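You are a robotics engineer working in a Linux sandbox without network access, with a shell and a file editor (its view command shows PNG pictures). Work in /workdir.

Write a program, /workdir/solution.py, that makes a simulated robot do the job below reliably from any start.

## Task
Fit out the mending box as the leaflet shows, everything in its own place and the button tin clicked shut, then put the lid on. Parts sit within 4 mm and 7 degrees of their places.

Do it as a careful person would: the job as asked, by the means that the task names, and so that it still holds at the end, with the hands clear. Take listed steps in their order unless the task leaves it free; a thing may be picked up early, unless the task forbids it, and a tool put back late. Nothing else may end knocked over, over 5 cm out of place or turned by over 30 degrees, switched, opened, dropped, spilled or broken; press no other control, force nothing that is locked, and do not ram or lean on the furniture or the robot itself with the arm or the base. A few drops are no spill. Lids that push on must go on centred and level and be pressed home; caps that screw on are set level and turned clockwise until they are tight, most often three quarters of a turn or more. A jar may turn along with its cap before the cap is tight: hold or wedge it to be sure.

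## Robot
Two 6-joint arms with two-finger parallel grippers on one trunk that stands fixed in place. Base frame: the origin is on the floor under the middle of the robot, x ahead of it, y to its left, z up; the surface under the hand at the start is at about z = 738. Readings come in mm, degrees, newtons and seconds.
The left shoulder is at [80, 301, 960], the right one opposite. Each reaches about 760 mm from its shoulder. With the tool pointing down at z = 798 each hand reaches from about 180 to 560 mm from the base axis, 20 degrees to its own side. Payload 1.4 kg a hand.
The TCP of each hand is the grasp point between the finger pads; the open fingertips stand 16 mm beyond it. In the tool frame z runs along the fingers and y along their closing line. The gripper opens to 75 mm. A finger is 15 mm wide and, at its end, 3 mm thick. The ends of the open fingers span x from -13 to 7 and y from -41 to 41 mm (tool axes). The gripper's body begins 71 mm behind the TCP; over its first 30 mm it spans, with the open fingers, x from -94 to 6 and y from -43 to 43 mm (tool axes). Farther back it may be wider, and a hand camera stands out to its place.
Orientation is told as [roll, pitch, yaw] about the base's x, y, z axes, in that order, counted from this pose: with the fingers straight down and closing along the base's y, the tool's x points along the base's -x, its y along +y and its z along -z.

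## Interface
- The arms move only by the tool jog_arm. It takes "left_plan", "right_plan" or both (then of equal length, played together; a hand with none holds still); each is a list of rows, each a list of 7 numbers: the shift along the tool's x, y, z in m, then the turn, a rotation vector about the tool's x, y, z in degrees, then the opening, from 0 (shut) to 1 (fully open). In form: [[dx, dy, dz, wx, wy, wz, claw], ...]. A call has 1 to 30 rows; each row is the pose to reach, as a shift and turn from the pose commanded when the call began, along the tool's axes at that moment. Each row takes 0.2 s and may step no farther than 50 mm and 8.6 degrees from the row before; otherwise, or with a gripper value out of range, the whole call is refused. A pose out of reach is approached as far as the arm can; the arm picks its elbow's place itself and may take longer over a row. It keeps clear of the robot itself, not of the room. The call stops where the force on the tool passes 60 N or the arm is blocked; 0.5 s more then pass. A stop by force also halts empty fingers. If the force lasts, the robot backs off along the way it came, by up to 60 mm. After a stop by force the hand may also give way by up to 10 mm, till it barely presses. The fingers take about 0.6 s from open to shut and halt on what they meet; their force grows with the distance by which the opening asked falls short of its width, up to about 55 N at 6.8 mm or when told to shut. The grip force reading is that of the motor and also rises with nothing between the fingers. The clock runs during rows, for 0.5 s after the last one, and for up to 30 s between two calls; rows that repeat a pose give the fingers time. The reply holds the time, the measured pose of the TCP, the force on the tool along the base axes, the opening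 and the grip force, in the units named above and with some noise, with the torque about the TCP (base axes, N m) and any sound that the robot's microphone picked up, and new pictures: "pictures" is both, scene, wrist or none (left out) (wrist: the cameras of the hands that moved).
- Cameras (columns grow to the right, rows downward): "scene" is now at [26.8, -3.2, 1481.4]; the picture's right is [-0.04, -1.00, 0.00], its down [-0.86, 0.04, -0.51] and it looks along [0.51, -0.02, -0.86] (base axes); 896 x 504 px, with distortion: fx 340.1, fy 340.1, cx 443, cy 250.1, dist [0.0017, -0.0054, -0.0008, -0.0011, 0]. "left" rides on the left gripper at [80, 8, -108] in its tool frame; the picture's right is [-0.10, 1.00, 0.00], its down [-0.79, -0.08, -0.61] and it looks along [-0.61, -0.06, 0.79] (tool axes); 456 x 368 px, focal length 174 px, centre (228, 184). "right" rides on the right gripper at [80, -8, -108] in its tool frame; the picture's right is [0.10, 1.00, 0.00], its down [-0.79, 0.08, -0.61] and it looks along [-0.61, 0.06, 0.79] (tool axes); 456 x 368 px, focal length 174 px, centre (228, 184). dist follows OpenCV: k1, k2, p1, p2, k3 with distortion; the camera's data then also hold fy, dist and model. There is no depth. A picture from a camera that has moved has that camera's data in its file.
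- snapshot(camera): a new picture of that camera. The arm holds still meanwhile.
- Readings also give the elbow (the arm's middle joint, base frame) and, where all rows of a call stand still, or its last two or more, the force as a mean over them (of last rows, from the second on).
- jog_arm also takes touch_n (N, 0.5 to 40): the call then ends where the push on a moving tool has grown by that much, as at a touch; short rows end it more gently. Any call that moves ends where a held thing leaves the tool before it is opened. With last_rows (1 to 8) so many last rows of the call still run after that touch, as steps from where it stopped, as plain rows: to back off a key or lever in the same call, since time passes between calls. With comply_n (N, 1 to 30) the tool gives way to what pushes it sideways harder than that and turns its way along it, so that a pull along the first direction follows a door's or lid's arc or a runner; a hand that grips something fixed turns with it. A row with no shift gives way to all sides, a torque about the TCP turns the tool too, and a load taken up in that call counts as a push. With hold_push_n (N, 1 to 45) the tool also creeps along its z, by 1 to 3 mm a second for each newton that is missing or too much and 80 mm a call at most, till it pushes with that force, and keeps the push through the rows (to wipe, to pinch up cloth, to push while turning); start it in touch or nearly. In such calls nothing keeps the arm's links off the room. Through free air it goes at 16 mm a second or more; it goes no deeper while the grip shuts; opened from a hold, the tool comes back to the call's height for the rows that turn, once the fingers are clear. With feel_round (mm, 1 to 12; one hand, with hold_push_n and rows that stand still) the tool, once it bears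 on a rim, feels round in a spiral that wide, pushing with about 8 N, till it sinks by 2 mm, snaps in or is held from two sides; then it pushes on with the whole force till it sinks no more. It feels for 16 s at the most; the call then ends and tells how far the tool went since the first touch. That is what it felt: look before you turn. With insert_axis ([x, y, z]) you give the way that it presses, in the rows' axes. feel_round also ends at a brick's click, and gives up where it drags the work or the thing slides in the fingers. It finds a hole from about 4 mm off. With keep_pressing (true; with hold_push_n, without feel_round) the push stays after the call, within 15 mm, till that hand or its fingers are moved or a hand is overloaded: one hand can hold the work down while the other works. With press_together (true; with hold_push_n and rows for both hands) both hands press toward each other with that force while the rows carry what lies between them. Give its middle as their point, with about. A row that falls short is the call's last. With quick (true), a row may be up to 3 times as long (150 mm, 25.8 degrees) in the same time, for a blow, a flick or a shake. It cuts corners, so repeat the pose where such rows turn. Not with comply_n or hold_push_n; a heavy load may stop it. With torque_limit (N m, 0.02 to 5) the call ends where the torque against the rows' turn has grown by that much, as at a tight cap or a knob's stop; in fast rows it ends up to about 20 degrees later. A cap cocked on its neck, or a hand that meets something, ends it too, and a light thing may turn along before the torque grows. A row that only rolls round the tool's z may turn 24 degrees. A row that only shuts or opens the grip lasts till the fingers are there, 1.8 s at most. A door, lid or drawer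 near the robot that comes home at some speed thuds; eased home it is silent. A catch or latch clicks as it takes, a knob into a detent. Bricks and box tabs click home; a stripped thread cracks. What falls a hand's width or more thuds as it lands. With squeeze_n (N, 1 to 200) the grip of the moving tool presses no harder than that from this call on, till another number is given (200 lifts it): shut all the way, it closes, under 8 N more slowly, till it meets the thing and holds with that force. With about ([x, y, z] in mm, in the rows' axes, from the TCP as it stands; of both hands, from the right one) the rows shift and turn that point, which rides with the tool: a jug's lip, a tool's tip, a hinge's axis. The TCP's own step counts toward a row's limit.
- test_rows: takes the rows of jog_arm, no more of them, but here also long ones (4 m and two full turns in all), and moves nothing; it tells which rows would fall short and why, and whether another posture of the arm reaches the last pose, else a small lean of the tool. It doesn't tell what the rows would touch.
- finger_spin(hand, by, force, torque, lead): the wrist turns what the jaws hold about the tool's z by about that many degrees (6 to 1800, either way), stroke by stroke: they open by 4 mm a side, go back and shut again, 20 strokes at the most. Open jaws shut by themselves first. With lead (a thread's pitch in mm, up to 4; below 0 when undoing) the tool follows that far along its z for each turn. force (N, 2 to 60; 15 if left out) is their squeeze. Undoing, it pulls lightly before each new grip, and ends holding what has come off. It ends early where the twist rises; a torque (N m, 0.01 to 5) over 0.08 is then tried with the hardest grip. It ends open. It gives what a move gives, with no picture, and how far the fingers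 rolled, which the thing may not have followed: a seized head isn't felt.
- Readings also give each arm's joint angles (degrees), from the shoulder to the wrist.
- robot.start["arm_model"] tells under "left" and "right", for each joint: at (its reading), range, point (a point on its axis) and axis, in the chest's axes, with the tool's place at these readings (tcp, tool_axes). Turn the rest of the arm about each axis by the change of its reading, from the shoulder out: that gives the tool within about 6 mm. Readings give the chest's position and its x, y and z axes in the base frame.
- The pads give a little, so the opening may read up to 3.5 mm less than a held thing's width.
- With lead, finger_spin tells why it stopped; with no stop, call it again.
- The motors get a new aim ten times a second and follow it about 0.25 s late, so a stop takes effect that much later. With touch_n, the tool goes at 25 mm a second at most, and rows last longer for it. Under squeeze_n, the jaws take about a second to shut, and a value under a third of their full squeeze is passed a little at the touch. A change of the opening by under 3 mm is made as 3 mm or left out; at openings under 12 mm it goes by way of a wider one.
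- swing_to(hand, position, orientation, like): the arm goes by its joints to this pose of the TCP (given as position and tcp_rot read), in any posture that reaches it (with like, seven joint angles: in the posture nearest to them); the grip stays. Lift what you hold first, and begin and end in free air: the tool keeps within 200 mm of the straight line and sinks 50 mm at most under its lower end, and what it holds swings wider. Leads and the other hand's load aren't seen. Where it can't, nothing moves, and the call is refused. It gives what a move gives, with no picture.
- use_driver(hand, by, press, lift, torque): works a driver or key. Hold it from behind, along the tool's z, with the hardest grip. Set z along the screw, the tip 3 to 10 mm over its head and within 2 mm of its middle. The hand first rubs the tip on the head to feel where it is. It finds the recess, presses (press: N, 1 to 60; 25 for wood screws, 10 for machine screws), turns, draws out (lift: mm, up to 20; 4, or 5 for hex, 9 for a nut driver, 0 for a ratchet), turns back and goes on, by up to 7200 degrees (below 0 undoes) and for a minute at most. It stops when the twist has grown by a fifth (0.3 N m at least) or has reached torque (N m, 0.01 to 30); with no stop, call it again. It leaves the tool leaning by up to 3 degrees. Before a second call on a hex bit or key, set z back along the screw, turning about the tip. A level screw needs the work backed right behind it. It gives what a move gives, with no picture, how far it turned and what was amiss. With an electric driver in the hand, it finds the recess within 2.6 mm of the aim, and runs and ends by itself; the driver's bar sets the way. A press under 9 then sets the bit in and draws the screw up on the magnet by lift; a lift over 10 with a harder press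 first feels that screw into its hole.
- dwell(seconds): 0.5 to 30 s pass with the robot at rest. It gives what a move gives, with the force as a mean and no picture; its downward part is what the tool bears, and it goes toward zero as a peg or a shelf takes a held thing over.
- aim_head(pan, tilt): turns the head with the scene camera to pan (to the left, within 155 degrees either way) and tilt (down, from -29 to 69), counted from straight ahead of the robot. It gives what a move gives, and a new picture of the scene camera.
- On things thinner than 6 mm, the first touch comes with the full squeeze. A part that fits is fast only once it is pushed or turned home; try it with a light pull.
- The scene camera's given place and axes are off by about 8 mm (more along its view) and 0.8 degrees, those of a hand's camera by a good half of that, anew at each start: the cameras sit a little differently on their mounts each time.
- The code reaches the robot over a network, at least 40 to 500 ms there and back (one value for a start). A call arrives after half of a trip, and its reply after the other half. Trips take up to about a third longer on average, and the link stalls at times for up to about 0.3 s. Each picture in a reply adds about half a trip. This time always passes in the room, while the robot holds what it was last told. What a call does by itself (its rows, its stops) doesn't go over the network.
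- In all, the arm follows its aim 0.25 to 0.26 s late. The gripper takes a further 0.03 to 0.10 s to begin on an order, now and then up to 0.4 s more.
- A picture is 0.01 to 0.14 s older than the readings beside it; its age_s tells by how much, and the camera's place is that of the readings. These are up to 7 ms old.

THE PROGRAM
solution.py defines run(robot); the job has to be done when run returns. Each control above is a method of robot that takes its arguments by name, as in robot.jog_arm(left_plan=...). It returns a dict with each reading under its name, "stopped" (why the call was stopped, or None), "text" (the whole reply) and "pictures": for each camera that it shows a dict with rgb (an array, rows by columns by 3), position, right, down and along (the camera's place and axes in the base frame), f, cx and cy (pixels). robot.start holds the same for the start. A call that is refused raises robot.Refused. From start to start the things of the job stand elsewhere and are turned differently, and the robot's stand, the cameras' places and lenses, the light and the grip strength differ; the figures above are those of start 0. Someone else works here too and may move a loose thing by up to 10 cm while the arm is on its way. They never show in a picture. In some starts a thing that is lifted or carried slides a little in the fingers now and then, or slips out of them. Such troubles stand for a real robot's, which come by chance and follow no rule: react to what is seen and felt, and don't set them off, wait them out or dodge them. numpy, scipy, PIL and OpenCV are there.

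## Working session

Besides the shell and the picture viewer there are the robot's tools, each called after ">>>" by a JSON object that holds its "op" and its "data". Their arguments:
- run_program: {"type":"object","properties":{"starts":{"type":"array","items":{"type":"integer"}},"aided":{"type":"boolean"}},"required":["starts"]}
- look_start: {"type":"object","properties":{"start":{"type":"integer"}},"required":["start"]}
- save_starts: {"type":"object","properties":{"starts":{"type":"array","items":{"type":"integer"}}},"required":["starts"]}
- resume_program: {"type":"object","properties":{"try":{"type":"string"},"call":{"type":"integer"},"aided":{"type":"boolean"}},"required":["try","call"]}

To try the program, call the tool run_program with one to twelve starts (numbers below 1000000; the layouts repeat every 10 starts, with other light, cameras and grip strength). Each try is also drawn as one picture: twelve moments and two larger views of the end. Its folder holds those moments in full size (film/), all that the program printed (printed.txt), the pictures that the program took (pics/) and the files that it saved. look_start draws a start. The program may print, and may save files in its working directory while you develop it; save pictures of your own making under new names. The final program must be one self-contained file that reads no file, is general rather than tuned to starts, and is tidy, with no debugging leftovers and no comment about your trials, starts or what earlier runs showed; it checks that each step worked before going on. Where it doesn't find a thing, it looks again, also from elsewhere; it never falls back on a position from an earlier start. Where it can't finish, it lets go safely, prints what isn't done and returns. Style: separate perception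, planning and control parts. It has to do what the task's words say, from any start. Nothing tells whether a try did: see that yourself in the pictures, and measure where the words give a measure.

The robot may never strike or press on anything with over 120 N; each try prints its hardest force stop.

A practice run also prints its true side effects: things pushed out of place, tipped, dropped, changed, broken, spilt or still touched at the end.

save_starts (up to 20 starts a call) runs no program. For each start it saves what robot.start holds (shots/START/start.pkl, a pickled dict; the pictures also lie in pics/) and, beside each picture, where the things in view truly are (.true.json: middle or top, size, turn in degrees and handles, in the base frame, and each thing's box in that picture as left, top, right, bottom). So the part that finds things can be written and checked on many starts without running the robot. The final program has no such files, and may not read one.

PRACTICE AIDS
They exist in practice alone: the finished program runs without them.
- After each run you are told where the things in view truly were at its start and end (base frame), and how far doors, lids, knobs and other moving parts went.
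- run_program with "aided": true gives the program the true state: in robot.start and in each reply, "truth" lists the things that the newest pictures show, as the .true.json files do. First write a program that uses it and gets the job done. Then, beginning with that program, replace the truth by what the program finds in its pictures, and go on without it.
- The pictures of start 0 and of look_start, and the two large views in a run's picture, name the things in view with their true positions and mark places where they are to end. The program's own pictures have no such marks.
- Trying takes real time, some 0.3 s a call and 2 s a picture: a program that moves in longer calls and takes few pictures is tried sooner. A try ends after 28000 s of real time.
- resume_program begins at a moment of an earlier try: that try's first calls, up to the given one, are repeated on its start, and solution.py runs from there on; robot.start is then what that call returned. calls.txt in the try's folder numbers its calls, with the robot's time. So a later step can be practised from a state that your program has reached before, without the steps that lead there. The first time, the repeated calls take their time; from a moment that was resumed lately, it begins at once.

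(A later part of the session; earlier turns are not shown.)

```bash
cd /workdir && wc -l src/*.py && cat src/g_control.py
```

```text
   338 src/a_geometry.py
   307 src/b_models.py
   201 src/c_vision.py
   223 src/c_vision2.py
   146 src/d_calibration.py
   464 src/e_world.py
   307 src/f_planning.py
   534 src/g_control.py
  2520 total


# ======================================================================================
# Control
# ======================================================================================

HOVER, SWAY = 7.0, 1.8
TAPS = np.vstack([np.zeros((2, 3)), 1.6 * ring(3), -2.6 * ring(3)])


class Mishap(Exception):
    """A step has not gone as planned."""


class Load:
    """A part in a hand; grip is the tool's pose in the part's frame and width the opening that it takes."""

    def __init__(self, side, part, grip, width):
        self.side, self.part, self.grip, self.width = side, part, grip, width


class Arms:
    """Moves the hands to true poses and takes their pictures."""

    def __init__(self, robot, world, planner):
        self.robot, self.world, self.planner, self.reply = robot, world, planner, robot.start
        self.commanded = {side: tool_read(robot.start, side) for side in SIDES}
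        self.opening = dict.fromkeys(SIDES, FULL_OPENING)
        self.load, self.clicked = None, False

    def tool(self, side):
        return self.world.calibration.true_tool(side, tool_read(self.reply, side))

    def tools(self):
        return {side: self.tool(side) for side in SIDES}

    def width(self, side):
        return self.reply[side + "_grip_width"]

    def jog(self, plans, **options):
        """Plays rows through the readings given for each hand; returns whether the call ended early."""
        for side, readings in plans.items():
            steps = [difference(inverse(self.commanded[side]) @ T, np.eye(4)) for T in readings]
            options[side + "_plan"] = [np.r_[step[:3] / 1000, step[3:], self.opening[side] / FULL_OPENING].tolist() for step in steps]
        self.reply = self.robot.jog_arm(**options)
        self.clicked |= any(sound in self.reply["text"] for sound in ("click", "snap"))
        ended = bool(self.reply["stopped"]) or "out of reach" in self.reply["text"] or "hold_push_n" in options
        for side, readings in plans.items():
            read = tool_read(self.reply, side)
            for T in (readings[:1] if ended else readings) + [read]:
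                self.world.calibration.travelled(side, T)
            self.commanded[side] = read if ended else readings[-1]
        self.mind_load()
        return ended

    def mind_load(self):
        load = self.load
        if load:
            load.part.T = self.tool(load.side) @ inverse(load.grip)
            if self.width(load.side) < 0.4 * load.width:
                load.part.forget()
                self.load = None
                raise Mishap("it slipped out of the fingers")

    def follow(self, side, tools, step=30.0, **options):
        """Moves through true poses in rows of at most so many mm; returns whether it was stopped."""
        ahead = [reachable(side, self.world.calibration.reading_for(side, tool)) for tool in tools]
        while ahead:
            readings = []
            for last, T in zip([self.commanded[side]] + ahead, ahead):
                rows = int(np.ceil((np.linalg.norm(difference(T, last).reshape(2, 3), axis=1) / (step, 6.5)).max()))
                readings += [between(last, T, (k + 1) / rows) for k in range(rows)]
            if readings and self.jog({side: readings[:24]}, **options):
                return True
            ahead = readings[24:]
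        return False

    def slide(self, side, tool, step=12.0, **options):
        return self.follow(side, [tool], step, **options)

    def lag(self, side):
        """How far a hand stands above where it is told to be."""
        return self.reply[side + "_position"][2] - self.commanded[side][2, 3]

    def lower(self, side, tool, force=2.5):
        """Moves down to a pose in short steps, until the hand bears on something; returns how far above the pose it has ended."""
        free, short = self.lag(side), self.tool(side)[2, 3] - tool[2, 3]
        height = short - free
        for _ in range(int(abs(short) / 4) + 6):
            height -= min(short, 5)
            self.slide(side, raised(tool, height))
            pressed, short = self.lag(side) - free, self.tool(side)[2, 3] - tool[2, 3]
            if pressed > (1 if self.reply[side + "_contact_force"][2] > force else force + 7):
                self.slide(side, raised(tool, height + pressed - 1))
                break
            if short < 1 or self.reply["stopped"]:
                break
        return short

    def shimmy(self, side, tool):
        """Moves slowly to a near pose, swaying in small circles on the way."""
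        start, goal = self.commanded[side], self.world.calibration.reading_for(side, tool)
        sways = np.vstack([np.tile(SWAY * ring(7), (3, 1)), 0 * UP])
        self.jog({side: [reachable(side, moved(between(start, goal, (k + 1) / len(sways)), sway)) for k, sway in enumerate(sways)]})

    def points(self, side):
        """Points on a hand and on what it holds, in the tool's frame."""
        points = hand_points(round(max(self.width(side), self.opening[side])))
        if self.load and self.load.side == side:
            points = np.vstack([points, self.load.part.at(inverse(self.load.grip)).outward(self.load.part.corners)])
        return points

    def lift_load(self):
        """Raises the held part above all things, and round the platform's edge."""
        side, height = self.load.side, max(self.world.table + CEILING - self.load.part.foot, 10)
        self.follow(side, [off_platform(raised(self.tool(side), rise), self.points(side)) for rise in np.arange(9, height + 9, 9)])

    def travel(self, side, goal):
        """Goes over the things to a pose, after taking the other arm out of the way if need be."""
        points = self.points(side)
        poses, room = self.planner.path(side, self.tools(), goal, points)
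        for azimuth in (0, 60):
            if room <= 18 and not (self.load and self.load.side != side):
                self.draw_in(other(side), azimuth)
                poses, room = self.planner.path(side, self.tools(), goal, points)
        if room < 0:
            raise Mishap("there is no clear way for the hand")
        if self.follow(side, poses[1:]):
            raise Mishap("the arm met something on its way")

    def draw_in(self, side, azimuth):
        """Takes a hand high and near its shoulder, and at least so many degrees round to its own side."""
        joints, outward = joints_for(side, self.tool(side)), OUTWARD[side]
        for goal in drawn_in(side, joints[0], joints[5]), drawn_in(side, outward * max(outward * joints[0], azimuth), joints[5] / 2):
            self.follow(side, self.planner.path(side, self.tools(), goal, self.points(side))[0][1:], 45.0)

    def set_fingers(self, side, opening, squeeze=200):
        self.opening[side] = min(opening, FULL_OPENING)
        self.jog({side: [self.commanded[side]]}, squeeze_n=squeeze)

    def look(self, *sides):
        """Views of the hands' cameras, taken at one moment; the pause also shows where the hands come to rest."""
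        self.jog({side: [self.commanded[side]] for side in sides}, pictures="wrist")
        for side in sides:
            self.commanded[side] = between(self.commanded[side], tool_read(self.reply, side), 0.4)
        return [self.world.view(self.reply, side) for side in sides]

    def overview(self):
        """Views of the whole table from the head, with the arms out of the way."""
        for side in SIDES:
            self.draw_in(side, 88)
        return [self.world.view(self.robot.aim_head(pan=pan, tilt=56), "scene") for pan in (30, -15)]


class Job:
    """Puts the parts in, step by step, and sees to it that each has got to its place."""

    TRIES = 7

    def __init__(self, robot):
        self.world = World(robot.start)
        self.planner = Planner(self.world)
        self.arms = Arms(robot, self.world, self.planner)
        self.misfits = 0

    # ---- looking

    def look(self, *sides):
        """Views of the hands' cameras, set right by the box where they show it."""
        world, views = self.world, self.arms.look(*sides)
        for view in views:
            if world.overlooks_box(view):
                self.misfits = 0 if world.take_bearing(view) else self.misfits + 1
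        if self.misfits >= 3:
            self.misfits = 0
            world.find_box_again(self.arms.overview())
            raise Mishap("the box was not where it had been")
        return [world.place_camera(view) for view in views]

    def go_to_see(self, body, sides=SIDES, eyes=(), margin=18.0, busy=()):
        """Takes the better placed of some hands to where it sees a body; returns that hand, or None."""
        tools = self.arms.tools()
        _, tool, side = min(((*self.planner.viewpoint(side, tools, body, eyes, margin, busy), side) for side in sides), key=lambda o: o[0])
        if tool is None:
            return None
        self.arms.opening[side] = FULL_OPENING
        self.arms.travel(side, tool)
        return side

    def view_of(self, body, views=(), sides=SIDES):
        """A list with one more view of a body, unless no hand can get to see it."""
        side = self.go_to_see(body, sides, [view.eye for view in views])
        return [*views, *(self.look(side) if side else ())]

    def get_bearings(self):
        """Finds the box, learns the errors of arms and cameras from views of it, and then finds all else."""
        world, overview = self.world, self.arms.overview()
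        if not world.find_box(overview):
            raise Mishap("the box was not found")
        world.balance_colours(overview)
        world.survey(overview)
        for side in SIDES[::-1]:
            views = []
            while len(views) < 7 and self.go_to_see(world.box, [side], [view.eye for view in views], 45 if len(views) < 3 else 20):
                views += self.arms.look(side)
                if len(views) == 3:
                    world.calibration.mount_camera(side, views)
                for view in views if len(views) >= 3 else ():
                    view.registered or world.register(view, 7, 100)
            if sum(view.registered for view in views) < 3:
                raise Mishap(f"the {side} hand's camera does not make out the box")
            world.balance_colours([world.place_camera(view) for view in views])
        world.calibration.fix_frame()
        world.survey(overview)
        self.search_overview(overview)

    def search_overview(self, overview):
        for view in overview:
            self.world.search_for(self.world.unsure(), [view])

    def examine(self, part):
        """Looks closely at a loose part and its neighbours; returns the views, or none if the part is not there."""
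        world, views = self.world, []
        for count in range(4):
            views = self.view_of(part, views, [nearer_side(part)])
            found = world.review(part, views)
            if part.T is None:
                return []
            plain = part.certainty > SURE and abs(part.T[2, 2]) > 0.99
            if found and (abs(world.notch_side(part, views)) > 0.6 if part.notch else count >= min(int(part.failures) + (not plain), 2)):
                break
        if not views:
            return []
        world.review_tray(views)
        for neighbour in world.known(part):
            if neighbour.T is not None and not neighbour.seated and length(neighbour.centre - part.centre) < part.reach + neighbour.reach + 45:
                world.review(neighbour, views)
        for count in range(len(views)):
            doubted = [neighbour for neighbour in world.unsure() if neighbour is not part and neighbour.reach < LARGE]
            world.search_for(doubted, views[:count + 1], round_about([part.centre], part.reach + 90))
            if part.T is None:
                return []
        if part.notch and world.notch_side(part, views) < 0:
            part.T = part.T @ spin(180)
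        return views

    def search(self, part, place):
        """Looks for the missing parts with a hand over a place, or with the head if there is no place."""
        world = self.world
        if place is None:
            return self.search_overview(self.arms.overview())
        for view in self.view_of(part.at(part.standing(np.eye(4), (*place[:2], world.ground(place))))):
            world.search_for(world.unsure(), [view])

    def find(self, part):
        """Views that show a part where it now is. The longer it has to be searched for, the less is asked of a match."""
        places = [part.last_seen] * (part.last_seen is not None) + [None, *self.world.lookouts(), None]
        credit, part.examined = 0.0, []
        for count in range(len(places) + 1):
            if part.T is not None:
                guess, views = part.centre, self.examine(part)
                part.examined.append(part.centre if views else guess)
                doubts = sum(length(part.examined[-1] - letdown) < 20 for letdown in part.letdowns)
                if views and part.certainty * 0.75 ** doubts > credit:
                    credit, match = part.certainty * 0.75 ** doubts, (part.T, part.certainty, views)
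            if credit > 0.8 * SURE * max(1 - count / 12, 0) or count == len(places):
                break
            part.forget()
            self.search(part, places[count])
        part.examined = []
        if not credit:
            raise Mishap("it was not found")
        part.T, part.certainty, views = match
        return views

    # ---- handling

    def hover(self, part, aside, views):
        """Plans a grip and takes a hand over it, again if the view from there shows that the plan does not hold."""
        world, arms, planner = self.world, self.arms, self.planner
        for _ in range(3):
            cost, side, tool, width, stations = planner.pick(part, aside)
            if not np.isfinite(cost):
                raise Mishap("no hand can get it to its place")
            planned, risk = part.T, planner.risk(part, tool, width)
            arms.opening[side] = planner.opening_for(part, tool, width)
            arms.travel(side, raised(tool, max(45, part.outward(part.corners)[:, 2].max() + 40 - tool[2, 3])))
            if not world.review(part, views[-2:] + self.look(side)):
                raise Mishap("it is no longer where it was")
            tool = part.likest(part.T, planned) @ inverse(planned) @ tool
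            shift, turn = part.gap(part.T, planned)
            if shift < 8 and turn < 20 and planner.risk(part, tool, width) < 1.5 * risk + 3:
                return side, tool, width, stations
        raise Mishap("it keeps moving")

    def take(self, part, side, tool, width, views):
        """Picks a part up with a planned grip, which is aimed anew once the fingers are round it."""
        world, arms = self.world, self.arms
        planned, grip = part.T, inverse(part.T) @ tool
        leeway = max(14 - min(length(point - grip[:3, 3]) for point, _, _ in part.pinches), 4)
        arms.slide(side, raised(tool, arms.tool(side)[2, 3] - tool[2, 3] - 14))
        short = arms.lower(side, tool, 3)
        if short > leeway:
            raise Mishap("the fingers met something")
        world.review(part, views[-1:] + self.look(side))
        if part.T is None or part.gap(part.T, planned)[0] > 8 or part.gap(part.T, planned)[1] > 20:
            raise Mishap("it is no longer where it was")
        tool = raised(part.likest(part.T, planned) @ grip, (short + 1) * (short > 2))
        arms.lower(side, tool, 3)
        arms.set_fingers(side, 0, part.squeeze)
        if not width - 4.5 < arms.width(side) < width + 3 or arms.width(side) < 0.4:
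            arms.set_fingers(side, arms.width(side) + PLAY + width * (arms.width(side) < width))
            raise Mishap("the fingers did not close on it as they should")
        arms.load = Load(side, part, inverse(part.likest(part.T, planned)) @ arms.tool(side), arms.width(side))
        part.seated, part.origin, part.letdowns, arms.clicked = False, part.T, [], False
        arms.lift_load()

    def sight_load(self, watcher):
        """Finds how the held part sits in the fingers; returns by how many mm that differs from what was thought."""
        load = self.arms.load
        views = self.look(*filter(None, (watcher, load.side)))
        self.arms.mind_load()
        body = self.world.in_hand(load.part, self.arms.tool(load.side), views) or load.part
        shift, turn = load.part.gap(body.T, load.part.T)
        load.part.T, load.grip = body.T, inverse(body.T) @ self.arms.tool(load.side)
        return shift + np.radians(turn) * body.reach

    def watcher_for(self, station, *others):
        """Takes the free hand to where it sees the mouth of a holder differently from the carrying hand and others."""
        arms, load = self.arms, self.arms.load
        eyes = [carry(arms.tool(side), self.world.calibration.mounts[side][:3, 3]) for side in (load.side, *filter(None, others))]
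        busy = [arms.tool(load.side), self.aim(station.T, station.mouth + HOVER), self.aim(station.T, station.mouth / 2)]
        return self.go_to_see(load.part.at(raised(station.T, station.mouth + HOVER)), [other(load.side)], eyes, busy=busy)

    def bring(self, stations):
        """Carries the held part over the best of some stations; returns that one and the hand that watches."""
        arms, load, watcher = self.arms, self.arms.load, None
        for _ in range(3):
            cost, station, tool = self.planner.put(load.part, load.side, load.grip, load.width, stations)
            if cost > 6 * REGRIP and len(stations) == 1:
                stations = stations + self.planner.stopovers(load.part, stations[0])
                cost, station, tool = self.planner.put(load.part, load.side, load.grip, load.width, stations)
            if tool is None:
                raise Mishap("it cannot be put down as it is held")
            arms.travel(load.side, raised(tool, max(self.world.table + CEILING - load.part.at(station.T).foot, station.mouth + 15)))
            watcher = self.watcher_for(station) if station.mouth else None
            if self.sight_load(watcher) < 8:
                break
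        return station, watcher

    def aim(self, target, height):
        """The pose of the tool that has the held part so high over a target."""
        load = self.arms.load
        tool = raised(load.part.likest(target, load.part.T), height) @ load.grip
        if self.world.calibration.room(load.side, tool) < -1:
            raise Mishap("it has shifted in the fingers by more than the arm can make up for")
        return tool

    def dip(self, target, mouth, end):
        """Starts a divider into its slots: one end goes in first and finds the wall, which lines up the other."""
        load, along = self.arms.load, end * target[:3, 0]
        tilt = np.cross(UP, along) * np.degrees(5 / load.part.reach)
        self.arms.slide(load.side, self.aim(moved(target, -2.5 * along, tilt), mouth + HOVER))
        self.arms.shimmy(load.side, self.aim(moved(target, -2.5 * along, tilt), mouth - 1))
        self.arms.slide(load.side, self.aim(moved(target, 2 * along, tilt), mouth - 2))
        self.arms.shimmy(load.side, self.aim(moved(target, 2 * along, tilt / 2), mouth - 8))
        self.arms.slide(load.side, self.aim(target, mouth - 12))

    def sink(self, target, mouth):
        """Lowers the held part to a target and works it past what it meets; returns whether it has got there."""
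        arms, load = self.arms, self.arms.load
        slack = 7 if load.part.lid else 2
        short = arms.lower(load.side, self.aim(target, -4)) - 4
        for force in (2.5, 5, 10):
            if short > slack and (force < 5 or short < mouth - 5):
                arms.shimmy(load.side, self.aim(target, short - 3))
                short = arms.lower(load.side, self.aim(target, -4), force) - 4
        return short < slack + 1.5

    def insert(self, station, watcher):
        """Lines the held part up over its holder and lowers it in; while it meets the rim, it tries a little to the side."""
        world, arms, side, part = self.world, self.arms, self.arms.load.side, self.arms.load.part
        seat = inverse(world.box.T) @ station.T if station.onward else part.seat
        for attempt, offset in enumerate(TAPS):
            if attempt == 3:
                watcher = self.watcher_for(station, watcher) or watcher
            for _ in range(3):
                arms.slide(side, self.aim(world.box.T @ seat, station.mouth + HOVER))
                if self.sight_load(watcher) < 2:
                    break
            if part.paint == "ply":
                self.dip(moved(world.box.T @ seat, offset), station.mouth, (-1) ** attempt)
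            if (part.paint != "ply" or self.sight_load(watcher) < 5) and self.sink(moved(world.box.T @ seat, offset), station.mouth):
                return
            world.calibration.box_may_have_moved(0.5)
            rim = part.at(world.box.T @ seat).foot + station.mouth
            arms.slide(side, raised(arms.tool(side), max(rim - part.foot, 0) + HOVER + part.reach / 6))
            self.sight_load(watcher)
        raise Mishap("it does not go into its holder")

    def let_go(self):
        """Opens the fingers a little and lifts them clear."""
        arms, load = self.arms, self.arms.load
        arms.load = None
        arms.set_fingers(load.side, load.width + 0.7 * PLAY)
        arms.slide(load.side, raised(arms.tool(load.side), 55), 8.0)

    def set_down(self, target):
        self.arms.slide(self.arms.load.side, self.aim(target, 12))
        self.arms.lower(self.arms.load.side, self.aim(target, -15))
        self.let_go()

    def press_home(self, part):
        """Presses on the middle of a lid, harder and harder until it clicks."""
        arms = self.arms
        side, tool = self.planner.press(part)
        if tool is None:
            raise Mishap("no hand can press on it")
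        arms.opening[side] = 0
        arms.travel(side, raised(tool, 15))
        for force in (30, 45):
            if not arms.clicked:
                arms.lower(side, raised(tool, -8))
                arms.jog({side: [arms.commanded[side]] * 15}, hold_push_n=force, insert_axis=(-tool[2, :3]).tolist())
                arms.jog({side: [arms.commanded[side]] * 10}, hold_push_n=1, insert_axis=(-tool[2, :3]).tolist())
                arms.slide(side, raised(tool, 5))
        arms.slide(side, raised(tool, 50))
        if part.clicks and not arms.clicked:
            raise Mishap("it did not click")

    def check(self, part, views=()):
        """Whether a part is seen in its place; it is looked at from more sides before it counts as out of it."""
        for _ in range(3):
            if views and self.world.check_seat(part, views[-2:]):
                return True
            views = self.view_of(part.at(self.world.seat(part)), views)
        return bool(views) and self.world.check_seat(part, views[-2:])

    def advance(self, part, aside=False):
        """Takes a part up once and puts it into its seat or, failing that, where it is better placed for it."""
        if part is self.world.parts[-1] and not self.inspect():
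            raise Mishap("the box is not ready for it")
        views = self.find(part)
        if self.world.at_seat(part) and not part.clicks:
            part.seated = True
            return
        if length(to_shoulder(part)) > STRETCHED:
            self.planner.stretch_for(part)
        culprit = None if aside else self.planner.hindrance(part)
        if culprit:
            self.advance(culprit, True)
            return
        part.letdowns.append(part.centre)
        side, tool, width, stations = self.hover(part, aside, views)
        self.take(part, side, tool, width, views)
        station, watcher = self.bring(stations)
        if not station.mouth:
            self.set_down(station.T)
            return
        self.insert(station, watcher)
        self.let_go()
        self.world.calibration.box_may_have_moved(0.3)
        if not station.onward:
            if part.lid:
                self.press_home(part)
            if not self.check(part, self.look(*filter(None, (watcher, side)))):
                raise Mishap("it does not sit in its place")

    def recover(self):
        """Puts down what is held: on a free spot or, failing that, on whatever is under it."""
        arms = self.arms
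        for _ in range(2):
            with contextlib.suppress(Mishap):
                if arms.load:
                    arms.lift_load()
                    self.set_down(self.bring(self.planner.dumps(arms.load.part))[0].T)
        with contextlib.suppress(Mishap):
            if load := arms.load:
                arms.lower(load.side, raised(arms.tool(load.side), self.world.table - load.part.foot))
                self.let_go()

    # ---- the job as a whole

    def attempt(self, part):
        part.failures += 0.25
        try:
            self.advance(part)
        except Mishap as mishap:
            part.failures, part.trouble = part.failures + 0.75, str(mishap)
            self.recover()

    def urgency(self, part):
        """Within a step, parts that are easy to get at come first, and of those the ones with the longest way."""
        if part.T is None:
            return int(part.failures), True, 0.0
        return int(part.failures), self.planner.difficulty(part) > 3 * REGRIP, -length(self.world.seat(part)[:3, 3] - part.centre)

    def next_part(self):
        """The part to go on with, if any; a lid waits until all before it is in."""
        complete = True
        for step in self.world.steps:
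            pending = [part for part in step if not part.seated and part.failures < self.TRIES and (complete or not part.lid)]
            if pending:
                return min(pending, key=self.urgency)
            complete &= all(part.seated for part in step)
        return None

    def inspect(self):
        """Whether all parts are still seen in their places, before the box is closed."""
        views = self.view_of(self.world.box, self.view_of(self.world.box))
        return all([self.check(part, views) for part in self.world.parts[:-1] if part.paint != "tin"])

    def fit_out(self):
        while part := self.next_part():
            self.attempt(part)

    def finish(self):
        """Takes the hands clear, and tells what is not done."""
        self.recover()
        for side in SIDES:
            self.arms.draw_in(side, 30)
        for part in self.world.parts:
            if not part.seated:
                print(f"Not done: the {part.name} is not in its place ({part.trouble}).")


def run(robot):
    job = Job(robot)
    try:
        job.get_bearings()
        job.fit_out()
    except (Mishap, robot.Refused) as trouble:
        print(f"Not done: the mending box is not fitted out ({trouble}).")
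    job.finish()
```

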